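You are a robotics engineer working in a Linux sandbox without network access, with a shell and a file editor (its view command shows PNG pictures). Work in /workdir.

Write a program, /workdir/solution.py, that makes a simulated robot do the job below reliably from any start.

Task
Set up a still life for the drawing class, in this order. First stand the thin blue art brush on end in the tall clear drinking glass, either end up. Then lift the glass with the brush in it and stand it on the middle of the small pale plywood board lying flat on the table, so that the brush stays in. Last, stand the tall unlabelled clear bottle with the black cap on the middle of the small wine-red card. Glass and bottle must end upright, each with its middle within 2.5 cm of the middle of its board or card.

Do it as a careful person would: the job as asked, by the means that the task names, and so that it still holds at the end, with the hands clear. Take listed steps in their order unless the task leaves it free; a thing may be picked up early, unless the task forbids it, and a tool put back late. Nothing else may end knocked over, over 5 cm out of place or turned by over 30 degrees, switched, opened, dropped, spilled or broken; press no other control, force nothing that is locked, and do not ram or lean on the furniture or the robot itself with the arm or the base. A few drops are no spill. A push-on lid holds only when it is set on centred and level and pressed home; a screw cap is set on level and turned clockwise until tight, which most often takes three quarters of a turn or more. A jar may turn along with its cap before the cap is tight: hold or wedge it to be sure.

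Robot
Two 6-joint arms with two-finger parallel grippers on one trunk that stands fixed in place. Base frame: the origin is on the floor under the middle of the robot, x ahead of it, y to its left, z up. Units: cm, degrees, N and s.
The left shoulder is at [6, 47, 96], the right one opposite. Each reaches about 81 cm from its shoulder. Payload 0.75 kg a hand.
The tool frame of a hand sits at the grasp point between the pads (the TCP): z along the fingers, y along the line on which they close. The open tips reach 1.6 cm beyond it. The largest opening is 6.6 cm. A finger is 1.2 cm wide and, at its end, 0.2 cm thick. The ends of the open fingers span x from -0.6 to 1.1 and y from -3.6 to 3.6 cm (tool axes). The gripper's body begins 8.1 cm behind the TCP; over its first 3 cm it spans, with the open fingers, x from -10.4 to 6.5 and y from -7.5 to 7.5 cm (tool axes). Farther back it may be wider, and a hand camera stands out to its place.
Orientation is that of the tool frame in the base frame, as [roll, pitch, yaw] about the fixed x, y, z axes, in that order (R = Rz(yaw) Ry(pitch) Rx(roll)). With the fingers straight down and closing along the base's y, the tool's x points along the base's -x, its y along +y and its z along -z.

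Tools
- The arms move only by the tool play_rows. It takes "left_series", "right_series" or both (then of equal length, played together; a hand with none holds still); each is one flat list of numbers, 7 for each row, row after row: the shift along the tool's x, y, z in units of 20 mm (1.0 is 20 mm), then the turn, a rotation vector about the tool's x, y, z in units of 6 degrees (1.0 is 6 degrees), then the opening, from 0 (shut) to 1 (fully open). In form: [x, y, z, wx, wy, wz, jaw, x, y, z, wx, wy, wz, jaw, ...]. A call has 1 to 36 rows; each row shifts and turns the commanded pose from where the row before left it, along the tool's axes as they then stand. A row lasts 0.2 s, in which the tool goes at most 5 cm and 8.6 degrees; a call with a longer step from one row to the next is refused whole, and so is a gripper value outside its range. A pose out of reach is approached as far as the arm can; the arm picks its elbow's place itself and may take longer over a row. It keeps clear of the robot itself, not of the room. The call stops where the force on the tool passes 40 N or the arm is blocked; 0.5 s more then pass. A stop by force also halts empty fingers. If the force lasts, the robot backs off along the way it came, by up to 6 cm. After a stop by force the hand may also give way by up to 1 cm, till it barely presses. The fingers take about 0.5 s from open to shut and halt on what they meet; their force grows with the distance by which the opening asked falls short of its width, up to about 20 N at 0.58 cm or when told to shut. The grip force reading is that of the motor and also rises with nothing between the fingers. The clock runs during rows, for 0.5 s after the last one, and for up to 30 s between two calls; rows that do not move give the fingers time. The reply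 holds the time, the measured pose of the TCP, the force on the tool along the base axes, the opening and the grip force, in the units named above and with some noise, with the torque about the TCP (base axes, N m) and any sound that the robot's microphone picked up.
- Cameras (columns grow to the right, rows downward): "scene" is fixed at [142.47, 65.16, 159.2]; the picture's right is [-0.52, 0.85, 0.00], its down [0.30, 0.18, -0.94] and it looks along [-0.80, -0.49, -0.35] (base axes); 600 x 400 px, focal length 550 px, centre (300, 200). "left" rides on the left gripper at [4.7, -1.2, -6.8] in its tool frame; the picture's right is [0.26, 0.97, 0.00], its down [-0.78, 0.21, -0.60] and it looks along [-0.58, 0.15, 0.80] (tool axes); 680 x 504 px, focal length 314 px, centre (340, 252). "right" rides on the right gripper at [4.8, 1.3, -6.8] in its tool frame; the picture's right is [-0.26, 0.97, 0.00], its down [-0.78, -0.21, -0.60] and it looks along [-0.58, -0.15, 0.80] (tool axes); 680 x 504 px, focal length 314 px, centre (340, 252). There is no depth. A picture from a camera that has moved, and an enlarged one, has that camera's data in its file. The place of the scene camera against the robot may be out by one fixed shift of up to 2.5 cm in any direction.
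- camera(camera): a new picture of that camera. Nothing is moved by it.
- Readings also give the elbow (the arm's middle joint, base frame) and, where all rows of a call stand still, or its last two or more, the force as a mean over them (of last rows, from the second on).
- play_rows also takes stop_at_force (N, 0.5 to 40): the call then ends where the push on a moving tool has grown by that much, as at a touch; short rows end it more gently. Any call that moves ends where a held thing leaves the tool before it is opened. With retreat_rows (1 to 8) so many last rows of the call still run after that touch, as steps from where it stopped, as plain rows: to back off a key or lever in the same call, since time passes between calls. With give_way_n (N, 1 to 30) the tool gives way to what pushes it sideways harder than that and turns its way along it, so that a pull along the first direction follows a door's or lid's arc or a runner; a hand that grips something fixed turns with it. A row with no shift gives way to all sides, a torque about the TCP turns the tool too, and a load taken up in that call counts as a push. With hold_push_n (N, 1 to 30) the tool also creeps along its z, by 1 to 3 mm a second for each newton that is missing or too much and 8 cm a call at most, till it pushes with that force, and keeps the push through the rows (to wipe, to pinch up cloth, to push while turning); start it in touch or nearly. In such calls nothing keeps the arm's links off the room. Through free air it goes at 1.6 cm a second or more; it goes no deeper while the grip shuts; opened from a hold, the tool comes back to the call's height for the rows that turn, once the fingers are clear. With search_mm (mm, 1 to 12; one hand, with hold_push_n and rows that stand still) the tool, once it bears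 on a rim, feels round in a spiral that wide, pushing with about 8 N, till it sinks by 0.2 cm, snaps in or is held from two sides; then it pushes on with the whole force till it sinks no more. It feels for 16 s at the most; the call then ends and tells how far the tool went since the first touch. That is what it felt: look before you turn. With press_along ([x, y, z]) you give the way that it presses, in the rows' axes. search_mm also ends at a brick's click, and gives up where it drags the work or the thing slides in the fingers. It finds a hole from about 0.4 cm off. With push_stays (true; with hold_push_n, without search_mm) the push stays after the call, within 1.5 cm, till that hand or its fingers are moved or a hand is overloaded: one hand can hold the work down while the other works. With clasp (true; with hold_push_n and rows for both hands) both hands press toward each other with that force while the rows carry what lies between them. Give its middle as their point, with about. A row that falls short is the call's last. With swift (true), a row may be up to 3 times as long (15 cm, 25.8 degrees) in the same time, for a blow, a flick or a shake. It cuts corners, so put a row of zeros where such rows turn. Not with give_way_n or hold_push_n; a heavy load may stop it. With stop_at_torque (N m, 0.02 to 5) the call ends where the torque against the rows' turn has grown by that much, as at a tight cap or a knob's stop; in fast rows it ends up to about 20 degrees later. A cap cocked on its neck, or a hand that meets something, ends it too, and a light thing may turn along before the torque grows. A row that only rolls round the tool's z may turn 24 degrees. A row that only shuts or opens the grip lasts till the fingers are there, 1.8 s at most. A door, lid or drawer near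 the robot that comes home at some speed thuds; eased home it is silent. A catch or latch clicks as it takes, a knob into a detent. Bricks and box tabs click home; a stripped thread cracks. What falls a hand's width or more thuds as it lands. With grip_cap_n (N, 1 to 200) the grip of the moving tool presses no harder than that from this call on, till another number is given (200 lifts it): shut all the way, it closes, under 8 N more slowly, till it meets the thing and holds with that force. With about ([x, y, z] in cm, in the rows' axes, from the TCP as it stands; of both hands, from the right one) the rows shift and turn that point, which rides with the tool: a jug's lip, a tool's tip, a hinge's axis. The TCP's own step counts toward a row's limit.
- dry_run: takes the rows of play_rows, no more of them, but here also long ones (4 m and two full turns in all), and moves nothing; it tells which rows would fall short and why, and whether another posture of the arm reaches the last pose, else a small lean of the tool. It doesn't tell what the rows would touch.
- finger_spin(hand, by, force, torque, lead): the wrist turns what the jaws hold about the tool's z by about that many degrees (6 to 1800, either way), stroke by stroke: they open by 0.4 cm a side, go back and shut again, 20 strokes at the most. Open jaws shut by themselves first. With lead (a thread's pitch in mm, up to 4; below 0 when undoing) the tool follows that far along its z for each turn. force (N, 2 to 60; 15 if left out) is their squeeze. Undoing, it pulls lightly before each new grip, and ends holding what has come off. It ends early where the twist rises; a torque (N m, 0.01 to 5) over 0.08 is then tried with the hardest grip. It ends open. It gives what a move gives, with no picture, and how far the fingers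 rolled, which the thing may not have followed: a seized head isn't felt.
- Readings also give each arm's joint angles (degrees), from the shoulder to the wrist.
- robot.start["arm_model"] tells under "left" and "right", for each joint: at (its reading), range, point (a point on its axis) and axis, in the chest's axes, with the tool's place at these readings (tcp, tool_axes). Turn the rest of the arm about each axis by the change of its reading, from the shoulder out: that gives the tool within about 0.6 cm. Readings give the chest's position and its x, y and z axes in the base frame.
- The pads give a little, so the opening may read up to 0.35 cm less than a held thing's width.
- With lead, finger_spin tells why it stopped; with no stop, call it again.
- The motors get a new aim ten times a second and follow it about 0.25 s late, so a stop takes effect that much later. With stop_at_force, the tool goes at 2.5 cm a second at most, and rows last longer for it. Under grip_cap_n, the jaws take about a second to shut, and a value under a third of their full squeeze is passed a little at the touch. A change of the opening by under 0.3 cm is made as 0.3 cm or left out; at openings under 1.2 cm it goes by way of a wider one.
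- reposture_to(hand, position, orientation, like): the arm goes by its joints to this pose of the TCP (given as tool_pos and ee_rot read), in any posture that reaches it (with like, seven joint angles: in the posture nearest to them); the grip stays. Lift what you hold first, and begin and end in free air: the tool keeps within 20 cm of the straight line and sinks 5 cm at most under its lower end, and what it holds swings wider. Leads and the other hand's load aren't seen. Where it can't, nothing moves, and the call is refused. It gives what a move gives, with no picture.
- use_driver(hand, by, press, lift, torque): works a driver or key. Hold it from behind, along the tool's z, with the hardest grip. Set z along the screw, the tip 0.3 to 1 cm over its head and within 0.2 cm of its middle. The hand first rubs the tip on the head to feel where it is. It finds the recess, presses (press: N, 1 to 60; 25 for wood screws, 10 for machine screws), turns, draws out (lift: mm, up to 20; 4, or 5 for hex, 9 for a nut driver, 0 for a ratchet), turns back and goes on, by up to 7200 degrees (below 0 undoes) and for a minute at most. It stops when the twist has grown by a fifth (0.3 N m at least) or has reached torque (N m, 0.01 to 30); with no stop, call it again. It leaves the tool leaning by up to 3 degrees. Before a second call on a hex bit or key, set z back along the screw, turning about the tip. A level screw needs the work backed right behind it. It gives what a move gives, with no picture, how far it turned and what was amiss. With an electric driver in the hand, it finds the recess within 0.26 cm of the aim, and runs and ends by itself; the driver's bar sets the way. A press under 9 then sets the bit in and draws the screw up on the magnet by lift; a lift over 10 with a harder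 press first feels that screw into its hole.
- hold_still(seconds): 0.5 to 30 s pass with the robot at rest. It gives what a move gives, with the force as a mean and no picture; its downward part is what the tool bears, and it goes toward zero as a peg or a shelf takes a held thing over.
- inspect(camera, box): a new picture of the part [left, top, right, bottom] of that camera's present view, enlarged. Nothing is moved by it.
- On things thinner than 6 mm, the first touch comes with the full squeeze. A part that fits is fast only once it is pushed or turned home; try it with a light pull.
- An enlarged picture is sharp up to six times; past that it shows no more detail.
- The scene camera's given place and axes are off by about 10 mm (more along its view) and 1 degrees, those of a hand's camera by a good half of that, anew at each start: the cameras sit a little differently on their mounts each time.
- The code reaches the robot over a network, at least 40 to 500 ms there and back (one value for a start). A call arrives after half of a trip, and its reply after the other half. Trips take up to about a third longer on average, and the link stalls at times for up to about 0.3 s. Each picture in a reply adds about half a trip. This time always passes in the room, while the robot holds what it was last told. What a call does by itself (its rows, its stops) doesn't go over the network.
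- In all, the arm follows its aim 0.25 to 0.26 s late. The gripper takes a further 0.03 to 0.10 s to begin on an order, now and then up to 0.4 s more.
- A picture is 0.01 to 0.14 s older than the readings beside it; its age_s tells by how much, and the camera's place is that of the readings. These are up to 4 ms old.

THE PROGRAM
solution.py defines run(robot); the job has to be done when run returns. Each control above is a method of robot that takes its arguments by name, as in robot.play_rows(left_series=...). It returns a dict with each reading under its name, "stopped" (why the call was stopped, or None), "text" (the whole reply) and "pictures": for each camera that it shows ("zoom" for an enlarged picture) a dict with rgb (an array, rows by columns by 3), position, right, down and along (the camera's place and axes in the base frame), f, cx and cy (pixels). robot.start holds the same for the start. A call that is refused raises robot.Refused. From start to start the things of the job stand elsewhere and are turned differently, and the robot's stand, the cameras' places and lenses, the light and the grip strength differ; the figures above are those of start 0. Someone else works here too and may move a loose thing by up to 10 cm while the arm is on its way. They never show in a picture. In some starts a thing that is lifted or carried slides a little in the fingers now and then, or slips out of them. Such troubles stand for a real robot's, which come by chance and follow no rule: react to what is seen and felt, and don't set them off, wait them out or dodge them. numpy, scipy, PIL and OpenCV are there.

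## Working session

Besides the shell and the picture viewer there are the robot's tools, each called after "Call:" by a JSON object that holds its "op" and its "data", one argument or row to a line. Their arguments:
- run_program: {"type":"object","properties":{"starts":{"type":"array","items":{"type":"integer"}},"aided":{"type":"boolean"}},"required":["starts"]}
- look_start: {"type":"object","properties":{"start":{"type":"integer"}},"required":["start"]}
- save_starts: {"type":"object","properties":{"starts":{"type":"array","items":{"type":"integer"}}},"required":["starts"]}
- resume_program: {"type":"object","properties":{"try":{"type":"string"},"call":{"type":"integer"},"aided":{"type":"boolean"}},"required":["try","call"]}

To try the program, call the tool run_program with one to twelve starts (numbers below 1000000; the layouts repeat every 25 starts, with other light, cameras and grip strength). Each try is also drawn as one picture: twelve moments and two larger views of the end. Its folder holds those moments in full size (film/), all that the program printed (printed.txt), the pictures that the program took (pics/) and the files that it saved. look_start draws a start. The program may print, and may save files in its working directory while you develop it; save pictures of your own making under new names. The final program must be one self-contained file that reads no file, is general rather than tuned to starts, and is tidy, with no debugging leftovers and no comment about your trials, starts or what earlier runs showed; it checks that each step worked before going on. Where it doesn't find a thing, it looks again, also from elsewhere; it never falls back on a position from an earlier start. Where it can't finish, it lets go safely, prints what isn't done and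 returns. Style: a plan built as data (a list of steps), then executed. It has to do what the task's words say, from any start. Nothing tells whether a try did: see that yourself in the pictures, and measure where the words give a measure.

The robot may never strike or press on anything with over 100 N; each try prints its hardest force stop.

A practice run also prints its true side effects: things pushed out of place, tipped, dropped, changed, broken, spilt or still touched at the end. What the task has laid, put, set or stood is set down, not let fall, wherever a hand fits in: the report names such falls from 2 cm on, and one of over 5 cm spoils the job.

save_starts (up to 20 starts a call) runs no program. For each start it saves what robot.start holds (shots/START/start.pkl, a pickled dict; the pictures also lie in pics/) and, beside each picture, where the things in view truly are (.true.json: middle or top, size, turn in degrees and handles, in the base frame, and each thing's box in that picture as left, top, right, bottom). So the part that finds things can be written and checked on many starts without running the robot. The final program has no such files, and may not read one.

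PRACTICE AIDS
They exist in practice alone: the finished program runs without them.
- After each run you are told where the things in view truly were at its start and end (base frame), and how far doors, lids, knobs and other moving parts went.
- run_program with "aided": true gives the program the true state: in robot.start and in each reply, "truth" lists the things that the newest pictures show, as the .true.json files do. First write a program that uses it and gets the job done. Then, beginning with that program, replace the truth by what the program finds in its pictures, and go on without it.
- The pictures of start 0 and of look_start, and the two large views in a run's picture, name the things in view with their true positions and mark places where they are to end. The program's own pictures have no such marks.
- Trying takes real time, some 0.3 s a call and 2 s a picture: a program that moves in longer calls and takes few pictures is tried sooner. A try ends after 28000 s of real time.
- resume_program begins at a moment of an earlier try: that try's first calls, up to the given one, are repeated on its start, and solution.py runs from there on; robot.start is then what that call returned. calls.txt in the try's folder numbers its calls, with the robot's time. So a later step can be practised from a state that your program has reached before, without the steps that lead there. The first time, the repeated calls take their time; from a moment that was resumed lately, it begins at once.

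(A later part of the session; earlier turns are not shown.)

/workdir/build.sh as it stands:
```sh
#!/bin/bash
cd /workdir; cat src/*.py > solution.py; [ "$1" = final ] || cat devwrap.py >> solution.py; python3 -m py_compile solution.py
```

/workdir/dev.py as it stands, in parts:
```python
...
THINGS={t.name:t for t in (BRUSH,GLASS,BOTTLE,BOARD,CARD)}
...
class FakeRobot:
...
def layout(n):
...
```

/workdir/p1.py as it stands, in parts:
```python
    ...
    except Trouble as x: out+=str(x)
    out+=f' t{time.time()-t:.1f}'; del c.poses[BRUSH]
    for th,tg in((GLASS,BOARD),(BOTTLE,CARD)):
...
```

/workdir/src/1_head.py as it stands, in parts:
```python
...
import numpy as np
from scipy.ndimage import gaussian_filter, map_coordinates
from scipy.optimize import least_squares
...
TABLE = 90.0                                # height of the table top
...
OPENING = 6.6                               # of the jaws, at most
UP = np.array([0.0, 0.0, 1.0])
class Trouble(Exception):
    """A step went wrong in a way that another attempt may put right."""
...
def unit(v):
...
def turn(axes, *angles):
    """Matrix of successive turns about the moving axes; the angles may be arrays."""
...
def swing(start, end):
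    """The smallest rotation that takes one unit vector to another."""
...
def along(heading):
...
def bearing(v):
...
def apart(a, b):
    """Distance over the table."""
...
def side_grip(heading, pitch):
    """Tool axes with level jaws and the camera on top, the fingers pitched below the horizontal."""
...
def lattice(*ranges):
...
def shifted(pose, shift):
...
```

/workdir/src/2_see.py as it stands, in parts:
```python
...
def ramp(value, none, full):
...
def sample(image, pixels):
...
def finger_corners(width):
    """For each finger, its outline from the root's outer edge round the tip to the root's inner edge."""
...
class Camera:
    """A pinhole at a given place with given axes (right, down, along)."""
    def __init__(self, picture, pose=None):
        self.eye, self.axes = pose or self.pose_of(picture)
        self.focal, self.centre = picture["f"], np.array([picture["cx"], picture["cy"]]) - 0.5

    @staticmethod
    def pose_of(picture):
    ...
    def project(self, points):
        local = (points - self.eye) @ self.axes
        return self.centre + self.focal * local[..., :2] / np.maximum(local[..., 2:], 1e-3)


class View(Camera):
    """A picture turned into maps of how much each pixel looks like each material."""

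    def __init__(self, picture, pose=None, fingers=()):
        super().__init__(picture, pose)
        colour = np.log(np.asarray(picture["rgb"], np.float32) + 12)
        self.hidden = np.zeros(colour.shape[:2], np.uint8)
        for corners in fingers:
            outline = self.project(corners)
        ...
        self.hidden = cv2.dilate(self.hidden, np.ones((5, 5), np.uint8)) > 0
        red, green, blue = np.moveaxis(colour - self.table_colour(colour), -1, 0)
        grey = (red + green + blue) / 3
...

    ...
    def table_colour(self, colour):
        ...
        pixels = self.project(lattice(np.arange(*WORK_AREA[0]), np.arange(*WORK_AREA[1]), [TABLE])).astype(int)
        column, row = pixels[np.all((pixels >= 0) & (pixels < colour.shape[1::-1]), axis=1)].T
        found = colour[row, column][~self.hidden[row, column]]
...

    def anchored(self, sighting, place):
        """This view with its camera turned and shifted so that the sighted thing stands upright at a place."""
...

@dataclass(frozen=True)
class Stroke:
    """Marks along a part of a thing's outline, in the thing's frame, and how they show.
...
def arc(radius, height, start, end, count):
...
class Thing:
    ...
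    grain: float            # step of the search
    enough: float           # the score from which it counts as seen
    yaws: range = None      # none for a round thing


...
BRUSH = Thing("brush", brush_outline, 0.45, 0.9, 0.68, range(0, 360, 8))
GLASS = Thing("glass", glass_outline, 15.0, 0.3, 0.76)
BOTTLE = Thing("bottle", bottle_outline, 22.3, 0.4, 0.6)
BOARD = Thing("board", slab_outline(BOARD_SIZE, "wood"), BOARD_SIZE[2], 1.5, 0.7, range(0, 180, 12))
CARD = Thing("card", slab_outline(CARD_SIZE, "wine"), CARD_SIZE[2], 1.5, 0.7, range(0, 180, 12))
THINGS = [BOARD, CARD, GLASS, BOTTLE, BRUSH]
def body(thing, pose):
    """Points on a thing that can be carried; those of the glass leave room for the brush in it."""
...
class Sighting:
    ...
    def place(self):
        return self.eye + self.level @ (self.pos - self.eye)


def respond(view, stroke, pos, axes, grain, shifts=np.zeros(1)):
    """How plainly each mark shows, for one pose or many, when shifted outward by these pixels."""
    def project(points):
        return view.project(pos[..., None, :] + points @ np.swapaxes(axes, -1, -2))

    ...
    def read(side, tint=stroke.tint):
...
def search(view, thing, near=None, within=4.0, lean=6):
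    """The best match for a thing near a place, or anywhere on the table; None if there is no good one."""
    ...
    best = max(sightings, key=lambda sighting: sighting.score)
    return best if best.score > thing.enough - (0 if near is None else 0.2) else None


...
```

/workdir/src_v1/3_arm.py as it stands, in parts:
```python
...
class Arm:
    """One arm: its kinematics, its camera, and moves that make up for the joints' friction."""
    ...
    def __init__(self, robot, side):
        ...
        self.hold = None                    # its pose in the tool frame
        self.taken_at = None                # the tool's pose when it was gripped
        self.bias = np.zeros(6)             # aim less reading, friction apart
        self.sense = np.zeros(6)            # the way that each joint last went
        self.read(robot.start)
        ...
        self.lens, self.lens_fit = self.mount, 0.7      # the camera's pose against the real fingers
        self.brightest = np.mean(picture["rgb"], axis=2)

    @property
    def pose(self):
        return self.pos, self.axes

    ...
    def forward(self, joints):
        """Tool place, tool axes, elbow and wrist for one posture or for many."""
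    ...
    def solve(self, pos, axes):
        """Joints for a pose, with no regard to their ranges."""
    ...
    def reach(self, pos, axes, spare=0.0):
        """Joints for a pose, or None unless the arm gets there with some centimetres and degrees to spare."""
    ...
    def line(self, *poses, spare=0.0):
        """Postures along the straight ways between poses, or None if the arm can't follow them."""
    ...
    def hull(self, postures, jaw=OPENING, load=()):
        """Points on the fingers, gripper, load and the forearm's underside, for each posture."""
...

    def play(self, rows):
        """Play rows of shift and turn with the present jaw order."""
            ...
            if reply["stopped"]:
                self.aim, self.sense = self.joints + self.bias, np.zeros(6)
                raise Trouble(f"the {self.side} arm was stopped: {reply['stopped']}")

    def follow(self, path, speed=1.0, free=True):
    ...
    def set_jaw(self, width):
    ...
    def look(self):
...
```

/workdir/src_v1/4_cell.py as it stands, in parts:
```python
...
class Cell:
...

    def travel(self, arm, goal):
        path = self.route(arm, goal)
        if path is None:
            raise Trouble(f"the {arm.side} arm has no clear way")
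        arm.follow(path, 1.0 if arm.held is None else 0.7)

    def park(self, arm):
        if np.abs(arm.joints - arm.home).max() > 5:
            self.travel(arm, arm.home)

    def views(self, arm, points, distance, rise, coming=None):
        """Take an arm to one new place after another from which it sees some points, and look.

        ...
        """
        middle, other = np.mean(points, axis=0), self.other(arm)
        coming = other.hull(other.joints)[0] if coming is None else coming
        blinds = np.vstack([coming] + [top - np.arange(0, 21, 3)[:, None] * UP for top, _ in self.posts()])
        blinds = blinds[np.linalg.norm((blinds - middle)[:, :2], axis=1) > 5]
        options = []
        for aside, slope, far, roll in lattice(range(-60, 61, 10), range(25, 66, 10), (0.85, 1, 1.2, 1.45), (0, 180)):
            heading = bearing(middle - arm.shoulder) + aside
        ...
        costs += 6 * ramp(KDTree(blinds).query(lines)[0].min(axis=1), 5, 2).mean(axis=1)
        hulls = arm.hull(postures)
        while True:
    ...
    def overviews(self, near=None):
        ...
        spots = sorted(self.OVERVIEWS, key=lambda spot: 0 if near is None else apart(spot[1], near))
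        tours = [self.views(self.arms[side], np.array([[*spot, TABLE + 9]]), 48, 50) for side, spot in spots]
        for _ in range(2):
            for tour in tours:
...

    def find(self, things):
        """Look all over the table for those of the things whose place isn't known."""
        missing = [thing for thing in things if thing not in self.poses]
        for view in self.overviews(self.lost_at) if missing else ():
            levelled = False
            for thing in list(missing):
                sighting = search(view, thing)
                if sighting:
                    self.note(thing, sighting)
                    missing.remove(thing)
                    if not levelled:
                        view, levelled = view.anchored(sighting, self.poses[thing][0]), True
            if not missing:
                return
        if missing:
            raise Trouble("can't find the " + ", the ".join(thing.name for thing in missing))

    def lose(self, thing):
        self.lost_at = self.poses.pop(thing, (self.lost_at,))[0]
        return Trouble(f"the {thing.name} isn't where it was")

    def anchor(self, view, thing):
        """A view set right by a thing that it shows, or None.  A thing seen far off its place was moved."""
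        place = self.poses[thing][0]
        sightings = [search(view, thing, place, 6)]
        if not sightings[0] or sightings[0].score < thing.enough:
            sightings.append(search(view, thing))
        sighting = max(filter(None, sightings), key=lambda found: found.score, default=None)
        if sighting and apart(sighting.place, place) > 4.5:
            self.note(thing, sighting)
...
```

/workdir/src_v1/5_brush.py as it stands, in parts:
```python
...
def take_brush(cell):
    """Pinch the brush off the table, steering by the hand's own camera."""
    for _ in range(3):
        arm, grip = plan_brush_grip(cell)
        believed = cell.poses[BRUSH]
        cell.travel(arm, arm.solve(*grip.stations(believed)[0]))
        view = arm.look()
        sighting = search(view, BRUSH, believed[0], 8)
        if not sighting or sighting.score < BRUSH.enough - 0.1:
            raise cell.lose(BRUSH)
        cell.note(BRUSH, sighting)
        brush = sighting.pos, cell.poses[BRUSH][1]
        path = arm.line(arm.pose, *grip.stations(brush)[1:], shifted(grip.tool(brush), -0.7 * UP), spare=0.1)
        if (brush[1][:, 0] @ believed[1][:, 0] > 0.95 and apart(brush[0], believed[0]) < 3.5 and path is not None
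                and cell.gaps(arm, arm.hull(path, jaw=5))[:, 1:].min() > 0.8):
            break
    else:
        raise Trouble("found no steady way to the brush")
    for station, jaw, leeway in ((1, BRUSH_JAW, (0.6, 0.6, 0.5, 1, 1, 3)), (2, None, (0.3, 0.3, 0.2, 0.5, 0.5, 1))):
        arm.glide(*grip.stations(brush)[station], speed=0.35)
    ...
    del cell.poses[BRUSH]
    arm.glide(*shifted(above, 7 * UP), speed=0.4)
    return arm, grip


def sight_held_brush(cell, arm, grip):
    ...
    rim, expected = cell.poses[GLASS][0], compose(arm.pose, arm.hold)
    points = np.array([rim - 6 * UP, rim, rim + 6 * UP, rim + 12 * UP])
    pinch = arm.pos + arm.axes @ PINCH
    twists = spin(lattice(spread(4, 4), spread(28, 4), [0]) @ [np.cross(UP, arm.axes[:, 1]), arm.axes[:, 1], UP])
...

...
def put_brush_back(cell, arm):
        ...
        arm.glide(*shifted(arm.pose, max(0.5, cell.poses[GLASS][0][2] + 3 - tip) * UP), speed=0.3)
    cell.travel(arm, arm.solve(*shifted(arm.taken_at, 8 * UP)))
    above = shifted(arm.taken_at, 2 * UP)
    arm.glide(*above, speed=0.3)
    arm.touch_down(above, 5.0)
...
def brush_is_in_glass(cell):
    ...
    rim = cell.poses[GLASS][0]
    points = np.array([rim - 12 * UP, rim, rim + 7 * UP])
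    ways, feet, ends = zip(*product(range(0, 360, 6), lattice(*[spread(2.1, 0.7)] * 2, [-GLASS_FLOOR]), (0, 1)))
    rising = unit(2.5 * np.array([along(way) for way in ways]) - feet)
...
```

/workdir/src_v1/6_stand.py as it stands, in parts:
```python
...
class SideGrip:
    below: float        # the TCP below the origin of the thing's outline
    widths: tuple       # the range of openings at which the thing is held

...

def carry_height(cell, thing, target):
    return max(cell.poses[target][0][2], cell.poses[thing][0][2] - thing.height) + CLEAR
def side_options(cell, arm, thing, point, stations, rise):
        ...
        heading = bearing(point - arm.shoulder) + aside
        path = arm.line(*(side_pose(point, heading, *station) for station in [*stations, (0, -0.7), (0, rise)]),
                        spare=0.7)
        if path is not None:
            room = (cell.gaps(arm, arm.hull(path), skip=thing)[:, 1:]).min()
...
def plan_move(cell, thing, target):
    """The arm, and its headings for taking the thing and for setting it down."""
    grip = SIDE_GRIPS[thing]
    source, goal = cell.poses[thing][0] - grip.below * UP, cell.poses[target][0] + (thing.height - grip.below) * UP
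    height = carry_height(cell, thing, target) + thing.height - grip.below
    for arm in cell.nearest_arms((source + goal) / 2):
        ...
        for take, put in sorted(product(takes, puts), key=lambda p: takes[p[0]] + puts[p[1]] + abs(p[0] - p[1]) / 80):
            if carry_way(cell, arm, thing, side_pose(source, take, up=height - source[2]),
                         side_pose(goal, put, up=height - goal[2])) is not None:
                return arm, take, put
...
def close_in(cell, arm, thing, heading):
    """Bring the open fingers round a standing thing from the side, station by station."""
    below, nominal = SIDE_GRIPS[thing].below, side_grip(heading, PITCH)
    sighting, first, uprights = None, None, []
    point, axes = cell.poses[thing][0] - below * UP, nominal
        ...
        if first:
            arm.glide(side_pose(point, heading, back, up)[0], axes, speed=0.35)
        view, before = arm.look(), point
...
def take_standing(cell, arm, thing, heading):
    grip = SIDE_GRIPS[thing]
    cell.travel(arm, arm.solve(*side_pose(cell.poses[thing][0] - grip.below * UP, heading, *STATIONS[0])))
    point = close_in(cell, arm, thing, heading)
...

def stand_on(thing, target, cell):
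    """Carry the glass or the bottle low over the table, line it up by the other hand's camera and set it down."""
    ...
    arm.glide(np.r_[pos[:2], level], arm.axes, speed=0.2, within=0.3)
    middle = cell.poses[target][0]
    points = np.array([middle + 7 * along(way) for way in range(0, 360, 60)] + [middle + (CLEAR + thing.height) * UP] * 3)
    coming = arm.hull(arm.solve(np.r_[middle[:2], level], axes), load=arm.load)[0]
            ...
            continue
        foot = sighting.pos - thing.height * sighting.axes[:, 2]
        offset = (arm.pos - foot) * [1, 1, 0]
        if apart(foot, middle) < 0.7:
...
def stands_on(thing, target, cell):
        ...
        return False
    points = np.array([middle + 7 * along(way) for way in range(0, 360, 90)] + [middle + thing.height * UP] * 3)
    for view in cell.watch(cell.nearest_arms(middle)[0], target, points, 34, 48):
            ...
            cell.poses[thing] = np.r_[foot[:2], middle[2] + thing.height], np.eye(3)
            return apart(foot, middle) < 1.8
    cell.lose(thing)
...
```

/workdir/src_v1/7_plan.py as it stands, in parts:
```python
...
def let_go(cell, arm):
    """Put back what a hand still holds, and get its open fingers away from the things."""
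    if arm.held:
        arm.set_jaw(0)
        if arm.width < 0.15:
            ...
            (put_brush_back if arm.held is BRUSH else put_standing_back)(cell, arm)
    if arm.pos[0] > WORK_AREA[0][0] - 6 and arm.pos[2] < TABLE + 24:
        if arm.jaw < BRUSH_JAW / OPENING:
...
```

```bash
cd /workdir && export OMP_NUM_THREADS=1 && python3 - <<'EOF'
def edit(path, *pairs):
    s=open(path).read()
    for a,b in pairs:
        if isinstance(a,tuple):
            i=s.index(a[0]); j=s.index(a[1],i); s=s[:i]+b+s[j:]
        else:
            assert s.count(a)==1,(path,a,s.count(a)); s=s.replace(a,b)
    open(path,'w').write(s)
edit('src/1_head.py',("from scipy.ndimage import gaussian_filter, map_coordinates","from scipy.ndimage import distance_transform_edt, gaussian_filter, map_coordinates"))
edit('src/2_see.py',
("""        self.focal, self.centre = picture["f"], np.array([picture["cx"], picture["cy"]]) - 0.5
""","""        self.focal, self.centre = picture["f"], np.array([picture["cx"], picture["cy"]]) - 0.5
        self.shape = np.shape(picture["rgb"])[:2]
"""),
("""local[..., 2:], 1e-3)
""","""local[..., 2:], 1e-3)

    def covered(self, fingers):
        \"\"\"The pixels that the fingers take up.\"\"\"
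        mask = np.zeros(self.shape, np.uint8)
        for corners in fingers:
            outline = self.project(corners)
            outline[[0, -1]] += 3 * (outline[[0, -1]] - outline[[1, -2]])
            cv2.fillPoly(mask, [outline.astype(np.int32)], 1)
        return cv2.dilate(mask, np.ones((7, 7), np.uint8)) > 0
"""),
(("        self.hidden = np.zeros(colour","        red, green, blue ="),"        self.hidden = self.covered(fingers)\n"),
("pixels < colour.shape[1::-1]","pixels < self.shape[::-1]"),
("    enough: float           # the score from which it counts as seen","    enough: float           # the score from which it counts as seen; 0.1 less where it is expected"),
("15.0, 0.3, 0.76","15.0, 0.3, 0.58"),("22.3, 0.4, 0.6","22.3, 0.4, 0.53"),("CARD_SIZE[2], 1.5, 0.7","CARD_SIZE[2], 1.5, 0.68"),
("(0 if near is None else 0.2)","(0 if near is None else 0.1)"),
("""@dataclass(frozen=True)
class Sighting""",'''def extent(thing, pose):
    """Points spread over a thing's outline."""
    marks = np.vstack([stroke.points for stroke in thing.outline(np.array([20.0, 20.0, 30.0]))])
    return pose[0] + marks[::len(marks) // 12] @ pose[1].T


@dataclass(frozen=True)
class Sighting'''),
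("""        return self.eye + self.level @ (self.pos - self.eye)
""",'''        return self.eye + self.level @ (self.pos - self.eye)

    def foot(self, thing, height):
        """Where the line of sight to the thing's foot meets the height that the foot is known to have."""
        ray = self.pos - thing.height * self.axes[:, 2] - self.eye
        return self.eye + ray * (height - self.eye[2]) / ray[2]
'''))
edit('src/3_arm.py',
("""        self.brightest = np.mean(picture["rgb"], axis=2)

""","""        self.brightest = np.mean(picture["rgb"], axis=2)
        self.camera = Camera(picture, self.mount)
        self.window = distance_transform_edt(np.pad(~self.camera.covered(finger_corners(OPENING))[1:-1, 1:-1], 1))

"""),
("""    def play(self, rows):""",'''    def shows(self, postures, points):
        """For each posture, the share of some points that lie well inside the picture and clear of the fingers."""
        pos, axes, _, _ = self.forward(postures)
        room = sample(self.window, self.camera.project((points - pos[:, None]) @ axes))
        return ramp(np.nan_to_num(room), 0, 35).mean(axis=1)

    def play(self, rows):'''),
("""                self.aim, self.sense = self.joints + self.bias, np.zeros(6)
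""","""                self.aim, self.sense = self.joints + self.bias, np.zeros(6)
                self.slipped = "left the tool" in reply["stopped"]
"""),
("""        self.taken_at = None                # the tool's pose when it was gripped
""","""        self.taken_at = None                # the tool's pose when it was gripped
        self.slipped = False                # it has left the fingers
"""))
edit('src/4_cell.py',
(("    def travel(self","    def park("),'''    def travel(self, arm, goal):
        """Go to a posture; the other arm makes way if it has to."""
        path, other = self.route(arm, goal), self.other(arm)
        way_home = self.route(other, other.home) if path is None and not other.held else None
        if way_home is not None:
            other.follow(way_home)
            path = self.route(arm, goal)
        if path is None:
            raise Trouble(f"the {arm.side} arm has no clear way")
        arm.follow(path, 1.0 if arm.held is None else 0.7)

'''),
("np.mean(points, axis=0), self.other(arm)","(points.min(axis=0) + points.max(axis=0)) / 2, self.other(arm)"),
(("        options = []\n        for aside, slope","        hulls = arm.hull(postures)"),'''        between_fingers = [swing(unit(turn("Y", -dip)[:, 2] - [0, arm.mount[0][1] / 9.5, 0]), UP) for dip in (16, 24, 32)]
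        options = []
        for aside, slope, roll in lattice(range(-60, 61, 10), range(25, 66, 10), (0, 180)):
            aimed = turn("ZYZ", bearing(middle - arm.shoulder) + aside, 90 + slope, roll)
            for far, axes in product((0.85, 1, 1.2, 1.45), aimed @ between_fingers):
                eye = middle - far * distance * aimed[:, 2]
                joints = arm.reach(eye - axes @ arm.mount[0], axes, spare=1)
                if joints is not None:
                    options.append((joints, eye, abs(slope - rise) / 12 + 4 * abs(far - 1)))
        if not options:
            return
        postures, eyes, costs = (np.array(column) for column in zip(*options))
        lines = eyes[:, None] + np.linspace(0.1, 0.9, 12)[:, None, None, None] * (points - eyes[:, None])
        blocked = ramp(KDTree(blinds).query(lines, distance_upper_bound=5)[0].min(axis=0), 5, 2).mean(axis=1)
        costs += 8 * blocked + 10 * (1 - arm.shows(postures, points))
        sights = unit(middle - eyes)
'''),
("""        tours = [self.views(self.arms[side], np.array([[*spot, TABLE + 9]]), 48, 50) for side, spot in spots]
""","""        around = lattice([-11, 0, 11], [-15, 0, 15], [0, 18])
        tours = [self.views(self.arms[side], [*spot, TABLE] + around, 48, 50) for side, spot in spots]
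"""),
(("    def find(self","    def lose("),'''    def find(self, things):
        """Look all over the table for those of the things whose place isn't known, then closely at each."""
        views, unconfirmed = self.overviews(self.lost_at), [thing for thing in things if thing not in self.poses]
        while unconfirmed:
            view, levelled = next(views, None), False
            if view is None:
                raise Trouble("can't find the " + ", the ".join(t.name for t in things if t not in self.poses))
            for thing in unconfirmed:
                sighting = thing not in self.poses and search(view, thing)
                if sighting:
                    self.note(thing, sighting)
                    if not levelled:
                        view, levelled = view.anchored(sighting, self.poses[thing][0]), True
            if all(thing in self.poses for thing in unconfirmed):
                unconfirmed = [thing for thing in unconfirmed if not self.confirm(thing)]

    def confirm(self, thing):
        """Note a thing's place anew from near by, or forget it if it doesn't show there."""
        place, points = self.poses[thing][0], extent(thing, self.poses[thing])
        tours = (self.views(arm, points, 32, 50) for arm in self.nearest_arms(place))
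        for view in islice(chain.from_iterable(tours), 2):
            sighting = search(view, thing, place, 6)
            if sighting:
                self.note(thing, sighting)
                return True
        del self.poses[thing]
        return False

'''))
edit('src/5_brush.py',
(("    for _ in range(3):\n        arm, grip = plan","    for station, jaw"),'''    for _ in range(3):
        arm, grip = plan_brush_grip(cell)
        believed = cell.poses[BRUSH]
        cell.travel(arm, arm.solve(*grip.stations(believed)[0]))
        sighting = search(arm.look(), BRUSH, believed[0], 8)
        if not sighting:
            raise cell.lose(BRUSH)
        cell.note(BRUSH, sighting)
        brush = sighting.pos, cell.poses[BRUSH][1]
        path = arm.line(arm.pose, *grip.stations(brush)[1:], shifted(grip.tool(brush), -0.7 * UP), spare=0.1)
        if (brush[1][:, 0] @ believed[1][:, 0] > 0.95 and path is not None
                and cell.gaps(arm, arm.hull(path, jaw=5))[:, 1:].min() > 0.8):
            break
    else:
        raise Trouble("found no steady way to the brush")
'''),
("    arm.glide(*shifted(above, 7 * UP), speed=0.4)\n","    arm.glide(*shifted(arm.pose, -6 * arm.axes[:, 2]), speed=0.3)\n"),
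("    points = np.array([rim - 6 * UP, rim, rim + 6 * UP, rim + 12 * UP])\n","    points = np.vstack([extent(GLASS, cell.poses[GLASS]), body(BRUSH, expected)])\n"),
("""    cell.travel(arm, arm.solve(*shifted(arm.taken_at, 8 * UP)))
    above = shifted(arm.taken_at, 2 * UP)
""","""    high, above = (shifted(arm.taken_at, -back * arm.taken_at[1][:, 2]) for back in (7, 2))
    cell.travel(arm, arm.solve(*high))
"""),
("    points = np.array([rim - 12 * UP, rim, rim + 7 * UP])\n","    points = np.vstack([extent(GLASS, cell.poses[GLASS]), arc(4, 8, 0, 270, 4) + rim])\n"))
edit('src/6_stand.py',
(("    widths: tuple ","def carry_height"),'''    pitch: float        # of the fingers, so that the gripper clears the table
    widths: tuple       # the range of openings at which the thing is held

    def tool(self, point, heading, back=0.0, up=0.0):
        return point - back * along(heading) + up * UP, side_grip(heading, self.pitch)


SIDE_GRIPS = {GLASS: SideGrip(3.5, 13.0, (5.0, 6.45)), BOTTLE: SideGrip(2.4, 3.0, (2.0, 4.6))}
STATIONS = [(14.0, 9.0), (8.5, 4.5), (4.2, 1.8)]    # behind and above the grip, where the hand looks
CLEAR = 1.8                                         # under a carried thing


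'''),
("""        path = arm.line(*(side_pose(point, heading, *station) for station in [*stations, (0, -0.7), (0, rise)]),
                        spare=0.7)
""","""        poses = [SIDE_GRIPS[thing].tool(point, heading, *station) for station in [*stations, (0, -0.7), (0, rise)]]
        path = arm.line(*poses, spare=0.7)
"""),
("side_pose(source, take","grip.tool(source, take"),("side_pose(goal, put","grip.tool(goal, put"),
("    below, nominal = SIDE_GRIPS[thing].below, side_grip(heading, PITCH)\n","    grip = SIDE_GRIPS[thing]\n    below, nominal = grip.below, side_grip(heading, grip.pitch)\n"),
("arm.glide(side_pose(point, heading, back, up)[0]","arm.glide(grip.tool(point, heading, back, up)[0]"),
("arm.solve(*side_pose(cell.poses","arm.solve(*grip.tool(cell.poses"),
(("    points = np.array([middle + 7 * along(way) for way in range(0, 360, 60)]","    coming ="),"    points = on_target(cell, thing, target)\n"),
("        foot = sighting.pos - thing.height * sighting.axes[:, 2]\n        offset =","        foot = sighting.foot(thing, expected[2] - thing.height)\n        offset ="),
(("    points = np.array([middle + 7 * along(way) for way in range(0, 360, 90)]","        middle = cell.poses[target][0]\n        sighting"),"    for view in cell.watch(cell.nearest_arms(middle)[0], target, on_target(cell, thing, target), 34, 48):\n"),
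("            foot = sighting.pos - thing.height * sighting.axes[:, 2]\n            cell.poses","            foot = sighting.foot(thing, middle[2])\n            cell.poses"),
("apart(foot, middle) < 1.8","apart(foot, middle) < 1.9"),
("def stand_on(thing",'''def on_target(cell, thing, target):
    """Points on the target and on the thing when that stands on it."""
    pose = cell.poses[target]
    return np.vstack([extent(target, pose), extent(thing, shifted(pose, thing.height * UP))])


def stand_on(thing'''))
edit('src/7_plan.py',
(("    if arm.held:\n","    if arm.pos[0] >"),'''    if arm.held and not arm.slipped:
        arm.set_jaw(0)
    if arm.held and (arm.slipped or arm.width < 0.15):
        arm.held, arm.slipped, cell.lost_at = None, False, arm.pos
    if arm.held:
        (put_brush_back if arm.held is BRUSH else put_standing_back)(cell, arm)
'''))
EOF
sed -i 's/(0 if near is None else 0.2)/(0 if near is None else 0.1)/' devwrap.py; grep -n "left the tool" runs/012_start1/log.txt | cut -c1-200 | head -3; ./build.sh; python3 p2.py | tail -n +26
```

```text
31:   63 STOP call 25 stopped in row 8 (right hand): the held thing left the tool; the commanded pose is now the measured one | clock: 63.3 left_tool_pos: [29.74, 47.06, 115.86] left_ee_rot: [-179.6, 
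32:   63 TROUBLE the right arm was stopped: stopped in row 8 (right hand): the held thing left the tool; the commanded pose is now the measured one
```

Call:
{"op": "run_program", "data": {
  "starts": [1,2,7,8,9,10],
  "aided": true
}}

```text
start 1: the program ran to its end; ended at 0 s after 0 calls; force stops 0; side effects: none; picture: runs/015_start1/film.png
truly, at the start (base frame, cm): art brush middle [60.5, -25.5, 90.5], turned -154.0 degrees; tall glass middle [44.5, -21.1, 97.5], turned 18.0 degrees; rough plywood blank middle [54.8, 0.5, 90.9], turned -9.0 degrees; drawing ink bottle middle [67.5, 33.1, 101.4], turned 115.0 degrees; book cover board middle [44.8, 22.9, 90.1], turned -2.0 degrees; lid middle [67.5, 33.1, 112.3], turned 115.0 degrees
truly, at the end (base frame, cm): art brush middle [60.5, -25.5, 90.5], turned -154.0 degrees; tall glass middle [44.5, -21.1, 97.5], turned 18.0 degrees; rough plywood blank middle [54.8, 0.5, 90.9], turned -9.0 degrees; drawing ink bottle middle [67.5, 33.1, 101.4], turned 115.0 degrees; book cover board middle [44.8, 22.9, 90.1], turned -2.0 degrees; lid middle [67.5, 33.1, 112.3], turned 115.0 degrees
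CRASH     ~~~~~~~~^^^^^^^^^^^^
TypeError: hypot() takes from 2 to 3 positional arguments but 1 were given

start 2: the program ran to its end; ended at 0 s after 0 calls; force stops 0; side effects: none; picture: runs/015_start2/film.png
truly, at the start (base frame, cm): art brush middle [60.7, -25.2, 90.5], turned -144.0 degrees; tall glass middle [43.6, -31.9, 97.5], turned 156.0 degrees; rough plywood blank middle [48.1, -3.9, 90.9], turned -18.0 degrees; drawing ink bottle middle [71.4, 13.3, 101.4], turned 67.0 degrees; book cover board middle [45.8, 12.5, 90.1], turned -72.0 degrees
truly, at the end (base frame, cm): art brush middle [60.7, -25.2, 90.5], turned -144.0 degrees; tall glass middle [43.6, -31.9, 97.5], turned 156.0 degrees; rough plywood blank middle [48.1, -3.9, 90.9], turned -18.0 degrees; drawing ink bottle middle [71.4, 13.3, 101.4], turned 67.0 degrees; book cover board middle [45.8, 12.5, 90.1], turned -72.0 degrees
CRASH     ~~~~~~~~^^^^^^^^^^^^
TypeError: hypot() takes from 2 to 3 positional arguments but 1 were given

start 7: the program ran to its end; ended at 0 s after 0 calls; force stops 0; side effects: none; picture: runs/015_start7/film.png
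truly, at the start (base frame, cm): art brush middle [60.5, -37.8, 90.5], turned -7.0 degrees; tall glass middle [48.7, -19.4, 97.5], turned -25.0 degrees; rough plywood blank middle [51.0, -4.9, 90.9], turned -180.0 degrees; drawing ink bottle middle [69.4, 12.2, 101.4], turned 23.0 degrees; book cover board middle [46.8, 20.9, 90.1], turned -84.0 degrees
truly, at the end (base frame, cm): art brush middle [60.5, -37.8, 90.5], turned -7.0 degrees; tall glass middle [48.7, -19.4, 97.5], turned -25.0 degrees; rough plywood blank middle [51.0, -4.9, 90.9], turned -180.0 degrees; drawing ink bottle middle [69.4, 12.2, 101.4], turned 23.0 degrees; book cover board middle [46.8, 20.9, 90.1], turned -84.0 degrees
CRASH     ~~~~~~~~^^^^^^^^^^^^
TypeError: hypot() takes from 2 to 3 positional arguments but 1 were given

start 8: the program ran to its end; ended at 0 s after 0 calls; force stops 0; side effects: none; picture: runs/015_start8/film.png
truly, at the start (base frame, cm): art brush middle [64.8, -34.1, 90.5], turned 73.0 degrees; tall glass middle [54.9, -26.7, 97.5], turned -83.0 degrees; rough plywood blank middle [63.0, -8.5, 90.9], turned 85.0 degrees; drawing ink bottle middle [65.0, 28.7, 101.4], turned 42.0 degrees; book cover board middle [49.7, 17.5, 90.1], turned -168.0 degrees; lid middle [65.0, 28.7, 112.3], turned 42.0 degrees
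truly, at the end (base frame, cm): art brush middle [64.8, -34.1, 90.5], turned 73.0 degrees; tall glass middle [54.9, -26.7, 97.5], turned -83.0 degrees; rough plywood blank middle [63.0, -8.5, 90.9], turned 85.0 degrees; drawing ink bottle middle [65.0, 28.7, 101.4], turned 42.0 degrees; book cover board middle [49.7, 17.5, 90.1], turned -168.0 degrees; lid middle [65.0, 28.7, 112.3], turned 42.0 degrees
CRASH     ~~~~~~~~^^^^^^^^^^^^
TypeError: hypot() takes from 2 to 3 positional arguments but 1 were given

start 9: the program ran to its end; ended at 0 s after 0 calls; force stops 0; side effects: none; picture: runs/015_start9/film.png
truly, at the start (base frame, cm): art brush middle [52.0, -40.6, 90.5], turned 115.0 degrees; tall glass middle [47.5, -22.0, 97.5], turned -99.0 degrees; rough plywood blank middle [50.4, -8.6, 90.9], turned -15.0 degrees; drawing ink bottle middle [55.0, 24.6, 101.4], turned -95.0 degrees; book cover board middle [54.1, 10.7, 90.1], turned 35.0 degrees; lid middle [55.0, 24.6, 112.3], turned -95.0 degrees
truly, at the end (base frame, cm): art brush middle [52.0, -40.6, 90.5], turned 115.0 degrees; tall glass middle [47.5, -22.0, 97.5], turned -99.0 degrees; rough plywood blank middle [50.4, -8.6, 90.9], turned -15.0 degrees; drawing ink bottle middle [55.0, 24.6, 101.4], turned -95.0 degrees; book cover board middle [54.1, 10.7, 90.1], turned 35.0 degrees; lid middle [55.0, 24.6, 112.3], turned -95.0 degrees
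CRASH     ~~~~~~~~^^^^^^^^^^^^
TypeError: hypot() takes from 2 to 3 positional arguments but 1 were given

start 10: the program ran to its end; ended at 0 s after 0 calls; force stops 0; side effects: none; picture: runs/015_start10/film.png
truly, at the start (base frame, cm): art brush middle [50.1, -19.0, 90.5], turned 32.0 degrees; tall glass middle [42.6, -5.2, 97.5], turned -11.0 degrees; rough plywood blank middle [46.3, 12.0, 90.9], turned 11.0 degrees; drawing ink bottle middle [60.7, 32.8, 101.4], turned -63.0 degrees; book cover board middle [47.2, 32.3, 90.1], turned -16.0 degrees; lid middle [60.7, 32.8, 112.3], turned -63.0 degrees
truly, at the end (base frame, cm): art brush middle [50.1, -19.0, 90.5], turned 32.0 degrees; tall glass middle [42.6, -5.2, 97.5], turned -11.0 degrees; rough plywood blank middle [46.3, 12.0, 90.9], turned 11.0 degrees; drawing ink bottle middle [60.7, 32.8, 101.4], turned -63.0 degrees; book cover board middle [47.2, 32.3, 90.1], turned -16.0 degrees; lid middle [60.7, 32.8, 112.3], turned -63.0 degrees
CRASH     ~~~~~~~~^^^^^^^^^^^^
TypeError: hypot() takes from 2 to 3 positional arguments but 1 were given
```

```bash
cd /workdir && export OMP_NUM_THREADS=1 && python3 - <<'EOF'
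s=open('src/4_cell.py').read()
s=s.replace('''        between_fingers = [swing(unit(turn("Y", -dip)[:, 2] - [0, arm.mount[0][1] / 9.5, 0]), UP) for dip in (16, 24, 32)]
''','''        between_fingers = [swing(unit([dip, 0, 1.8] - arm.mount[0] * [0, 1, 1]), UP) for dip in (-2.4, -3.8, -5.3)]
''')
open('src/4_cell.py','w').write(s)
EOF
cat > p4.py <<'EOF'
from dev import *
def follow(s,path,*a,**k): s.joints=path[-1]; s.pos,s.axes=s.forward(path[-1])[:2]
Arm.follow=follow; Arm.look=lambda s:s
def rep(name,arm,gen,pts,n=2):
    t=time.time(); o=f'  {name}'
    for a in islice(gen,n):
        eye=a.pos+a.axes@a.mount[0]; m=(pts.min(0)+pts.max(0))/2; d=m-eye
        o+=f' | {a.side[0]} d{np.linalg.norm(d):.0f} sl{np.degrees(np.arcsin(-unit(d)[2])):.0f} top{a.axes[2,0]>0:d} sh{a.shows(a.joints[None],pts)[0]:.2f}'
    print(o,f't{time.time()-t:.1f}')
for n in map(int,sys.argv[1:]):
    c=Cell(FakeRobot(n)); print(n)
    around=lattice([-11,0,11],[-15,0,15],[0,18])
    for side,spot in c.OVERVIEWS[:4]: rep('over',0,c.views(c.arms[side],[*spot,TABLE]+around,48,50),[*spot,TABLE]+around,1)
    c.poses=layout(n)
    for th in THINGS.values():
        pts=extent(th,c.poses[th]); rep(th.name,0,c.views(c.nearest_arms(pts[0])[0],pts,32,50),pts)
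    for th,tg in((GLASS,BOARD),(BOTTLE,CARD)):
        pts=on_target(c,th,tg); c.poses[th]=(c.poses[tg][0]+th.height*UP,np.eye(3))
        for a in c.arms.values(): c.park(c.other(a)); rep('on '+tg.name,0,c.views(a,pts,38,48),pts)
EOF
python3 p4.py 1 2
```

```text
1
  over | r d48 sl45 top1 sh0.91 t0.1
  over | l d48 sl45 top1 sh0.92 t0.1
  over | r d48 sl45 top1 sh0.91 t0.1
  over | l d48 sl55 top1 sh0.93 t0.1
  brush | r d32 sl55 top1 sh1.00 | r d32 sl55 top0 sh1.00 t0.2
  glass | r d32 sl55 top0 sh1.00 | r d32 sl55 top1 sh1.00 t0.2
  bottle | l d32 sl55 top1 sh1.00 | l d32 sl45 top0 sh1.00 t0.1
  board | l d32 sl45 top0 sh1.00 | l d32 sl45 top1 sh0.96 t0.2
  card | l d32 sl55 top1 sh1.00 | l d32 sl55 top0 sh1.00 t0.3
  on board | r d38 sl45 top1 sh1.00 | r d38 sl45 top1 sh1.00 t0.2
  on board | l d38 sl45 top0 sh1.00 | l d38 sl45 top1 sh1.00 t0.2
  on card | r d38 sl45 top1 sh1.00 | r d38 sl35 top1 sh1.00 t0.1
  on card | l d38 sl45 top0 sh1.00 | l d38 sl45 top1 sh1.00 t0.2
2
  over | r d48 sl45 top1 sh0.91 t0.1
  over | l d48 sl45 top1 sh0.92 t0.1
  over | r d48 sl45 top1 sh0.91 t0.1
  over | l d48 sl55 top1 sh0.93 t0.1
  brush | r d32 sl55 top1 sh1.00 | r d32 sl55 top0 sh1.00 t0.2
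  glass | r d32 sl55 top0 sh1.00 | r d32 sl55 top1 sh1.00 t0.2
  bottle | l d32 sl55 top1 sh1.00 | l d32 sl35 top0 sh1.00 t0.1
  board | l d32 sl55 top0 sh1.00 | l d32 sl45 top1 sh0.95 t0.2
  card | l d32 sl55 top1 sh1.00 | l d32 sl55 top0 sh1.00 t0.3
  on board | r d38 sl45 top1 sh1.00 | r d38 sl45 top0 sh1.00 t0.2
  on board | l d38 sl45 top0 sh1.00 | l d38 sl35 top1 sh1.00 t0.2
  on card | r d38 sl45 top1 sh1.00 | r d38 sl55 top1 sh1.00 t0.1
  on card | l d38 sl45 top0 sh1.00 | l d38 sl45 top1 sh1.00 t0.2
```

```bash
cd /workdir && ./build.sh && rm -rf runs/015_* && df -h /workdir | tail -1
```

```text
/dev/vda        252G  2.8G   79G   4% /
```

Call:
{"op": "run_program", "data": {
  "starts": [1,2,7,8,9,10],
  "aided": true
}}

```text
start 1: the program ran to its end; ended at 383 s after 151 calls; force stops 0; side effects: none; picture: runs/016_start1/film.png
truly, at the start (base frame, cm): art brush middle [60.5, -25.5, 90.5], turned -154.0 degrees; tall glass middle [44.5, -21.1, 97.5], turned 18.0 degrees; rough plywood blank middle [54.8, 0.5, 90.9], turned -9.0 degrees; drawing ink bottle middle [67.5, 33.1, 101.4], turned 115.0 degrees; book cover board middle [44.8, 22.9, 90.1], turned -2.0 degrees; lid middle [67.5, 33.1, 112.3], turned 115.0 degrees
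truly, at the end (base frame, cm): art brush middle [53.6, 1.2, 103.9], turned 110.0 degrees; tall glass middle [54.0, 0.0, 99.3], turned 40.0 degrees; rough plywood blank middle [54.8, 0.5, 90.9], turned -9.0 degrees; drawing ink bottle middle [44.4, 24.8, 101.7], turned 106.0 degrees; book cover board middle [44.8, 22.9, 90.1], turned -2.0 degrees; lid middle [44.4, 24.8, 112.6], turned 106.0 degrees
truly, parts that move: lino brayer roller turns from 0 (shut) to 360 (open) degrees: -4 at the start, -4 to -4 on the way, -4 at the end; wide brayer roller turns from 0 (shut) to 360 (open) degrees: -1.5 at the start, -1.5 to -1.5 on the way, -1.5 at the end; soap spray bottle trigger turns from 0 (shut) to 20 (open) degrees: -0 at the start, -0 to -0 on the way, -0 at the end
Done.

start 2: the program ran to its end; ended at 284 s after 120 calls; force stops 0; side effects: none; picture: runs/016_start2/film.png
truly, at the start (base frame, cm): art brush middle [60.7, -25.2, 90.5], turned -144.0 degrees; tall glass middle [43.6, -31.9, 97.5], turned 156.0 degrees; rough plywood blank middle [48.1, -3.9, 90.9], turned -18.0 degrees; drawing ink bottle middle [71.4, 13.3, 101.4], turned 67.0 degrees; book cover board middle [45.8, 12.5, 90.1], turned -72.0 degrees
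truly, at the end (base frame, cm): art brush middle [45.4, -2.3, 104.1], turned 122.0 degrees; tall glass middle [46.5, -3.5, 99.3], turned -156.0 degrees; rough plywood blank middle [48.1, -3.9, 90.9], turned -18.0 degrees; drawing ink bottle middle [46.3, 12.6, 101.7], turned 60.0 degrees; book cover board middle [45.8, 12.5, 90.1], turned -72.0 degrees; lid middle [46.3, 12.6, 112.6], turned 60.0 degrees
truly, parts that move: lino brayer roller turns from 0 (shut) to 360 (open) degrees: -4 at the start, -4 to -4 on the way, -4 at the end; soap spray bottle trigger turns from 0 (shut) to 20 (open) degrees: -0 at the start, -0 to -0 on the way, -0 at the end; wide brayer roller turns from 0 (shut) to 360 (open) degrees: -1.5 at the start, -1.5 to -1.5 on the way, -1.5 at the end
Done.

start 7: the program ran to its end; ended at 415 s after 155 calls; force stops 0; side effects: none; picture: runs/016_start7/film.png
truly, at the start (base frame, cm): art brush middle [60.5, -37.8, 90.5], turned -7.0 degrees; tall glass middle [48.7, -19.4, 97.5], turned -25.0 degrees; rough plywood blank middle [51.0, -4.9, 90.9], turned -180.0 degrees; drawing ink bottle middle [69.4, 12.2, 101.4], turned 23.0 degrees; book cover board middle [46.8, 20.9, 90.1], turned -84.0 degrees
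truly, at the end (base frame, cm): art brush middle [51.0, -3.0, 104.0], turned -114.0 degrees; tall glass middle [50.6, -4.5, 99.3], turned -30.0 degrees; rough plywood blank middle [51.0, -4.9, 90.9], turned -180.0 degrees; drawing ink bottle middle [47.0, 21.3, 101.7], turned 26.0 degrees; book cover board middle [46.8, 20.9, 90.1], turned -84.0 degrees; lid middle [47.0, 21.3, 112.6], turned 26.0 degrees
truly, parts that move: lino brayer roller turns from 0 (shut) to 360 (open) degrees: -4 at the start, -4 to -4 on the way, -4 at the end; wide brayer roller turns from 0 (shut) to 360 (open) degrees: -1.5 at the start, -1.5 to -1.5 on the way, -1.5 at the end; soap spray bottle trigger turns from 0 (shut) to 20 (open) degrees: -0 at the start, -0 to -0 on the way, -0 at the end
Trouble: the brush isn't where it was.
Done.

start 8: the program ran to its end; ended at 284 s after 121 calls; force stops 0; side effects: none; picture: runs/016_start8/film.png
truly, at the start (base frame, cm): art brush middle [64.8, -34.1, 90.5], turned 73.0 degrees; tall glass middle [54.9, -26.7, 97.5], turned -83.0 degrees; rough plywood blank middle [63.0, -8.5, 90.9], turned 85.0 degrees; drawing ink bottle middle [65.0, 28.7, 101.4], turned 42.0 degrees; book cover board middle [49.7, 17.5, 90.1], turned -168.0 degrees; lid middle [65.0, 28.7, 112.3], turned 42.0 degrees
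truly, at the end (base frame, cm): art brush middle [63.3, -7.4, 104.0], turned -93.0 degrees; tall glass middle [63.2, -9.0, 99.3], turned -77.0 degrees; rough plywood blank middle [63.0, -8.5, 90.9], turned 85.0 degrees; drawing ink bottle middle [49.6, 17.2, 101.7], turned 32.0 degrees; book cover board middle [49.7, 17.5, 90.1], turned -168.0 degrees; lid middle [49.6, 17.2, 112.6], turned 32.0 degrees
truly, parts that move: lino brayer roller turns from 0 (shut) to 360 (open) degrees: -4 at the start, -4 to -4 on the way, -4 at the end; wide brayer roller turns from 0 (shut) to 360 (open) degrees: -1.5 at the start, -1.5 to -1.5 on the way, -1.5 at the end; soap spray bottle trigger turns from 0 (shut) to 20 (open) degrees: -0 at the start, -0 to -0 on the way, -0 at the end
Done.

start 9: the program ran to its end; ended at 360 s after 168 calls; force stops 0; side effects: none; picture: runs/016_start9/film.png
truly, at the start (base frame, cm): art brush middle [52.0, -40.6, 90.5], turned 115.0 degrees; tall glass middle [47.5, -22.0, 97.5], turned -99.0 degrees; rough plywood blank middle [50.4, -8.6, 90.9], turned -15.0 degrees; drawing ink bottle middle [55.0, 24.6, 101.4], turned -95.0 degrees; book cover board middle [54.1, 10.7, 90.1], turned 35.0 degrees; lid middle [55.0, 24.6, 112.3], turned -95.0 degrees
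truly, at the end (base frame, cm): art brush middle [50.2, -7.5, 104.1], turned 112.0 degrees; tall glass middle [50.6, -9.1, 99.3], turned -71.0 degrees; rough plywood blank middle [50.4, -8.6, 90.9], turned -15.0 degrees; drawing ink bottle middle [53.9, 10.3, 101.7], turned -101.0 degrees; book cover board middle [54.1, 10.7, 90.1], turned 35.0 degrees; lid middle [53.9, 10.3, 112.6], turned -101.0 degrees
truly, parts that move: lino brayer roller turns from 0 (shut) to 360 (open) degrees: -4 at the start, -4 to -4 on the way, -4 at the end
Done.

start 10: the program ran to its end; ended at 822 s after 319 calls; force stops 0; side effects: none; picture: runs/016_start10/film.png
truly, at the start (base frame, cm): art brush middle [50.1, -19.0, 90.5], turned 32.0 degrees; tall glass middle [42.6, -5.2, 97.5], turned -11.0 degrees; rough plywood blank middle [46.3, 12.0, 90.9], turned 11.0 degrees; drawing ink bottle middle [60.7, 32.8, 101.4], turned -63.0 degrees; book cover board middle [47.2, 32.3, 90.1], turned -16.0 degrees; lid middle [60.7, 32.8, 112.3], turned -63.0 degrees
truly, at the end (base frame, cm): art brush middle [40.5, -1.8, 102.0], turned -53.0 degrees; tall glass middle [41.5, -2.8, 97.5], turned -69.0 degrees; rough plywood blank middle [46.6, 16.4, 90.9], turned 8.0 degrees; drawing ink bottle middle [60.7, 32.8, 101.4], turned -63.0 degrees; book cover board middle [47.2, 32.3, 90.1], turned -16.0 degrees; lid middle [60.7, 32.8, 112.3], turned -63.0 degrees
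truly, parts that move: lino brayer roller turns from 0 (shut) to 360 (open) degrees: -4 at the start, -4 to -4 on the way, -4 at the end
Trouble: can't see the glass over the board.
Trouble: can't see the glass over the board.
Trouble: can't see the glass over the board.
Trouble: can't see the glass over the board.
Trouble: can't see the glass over the board.
Not done: stand the glass on the board; stand the bottle on the card.
```

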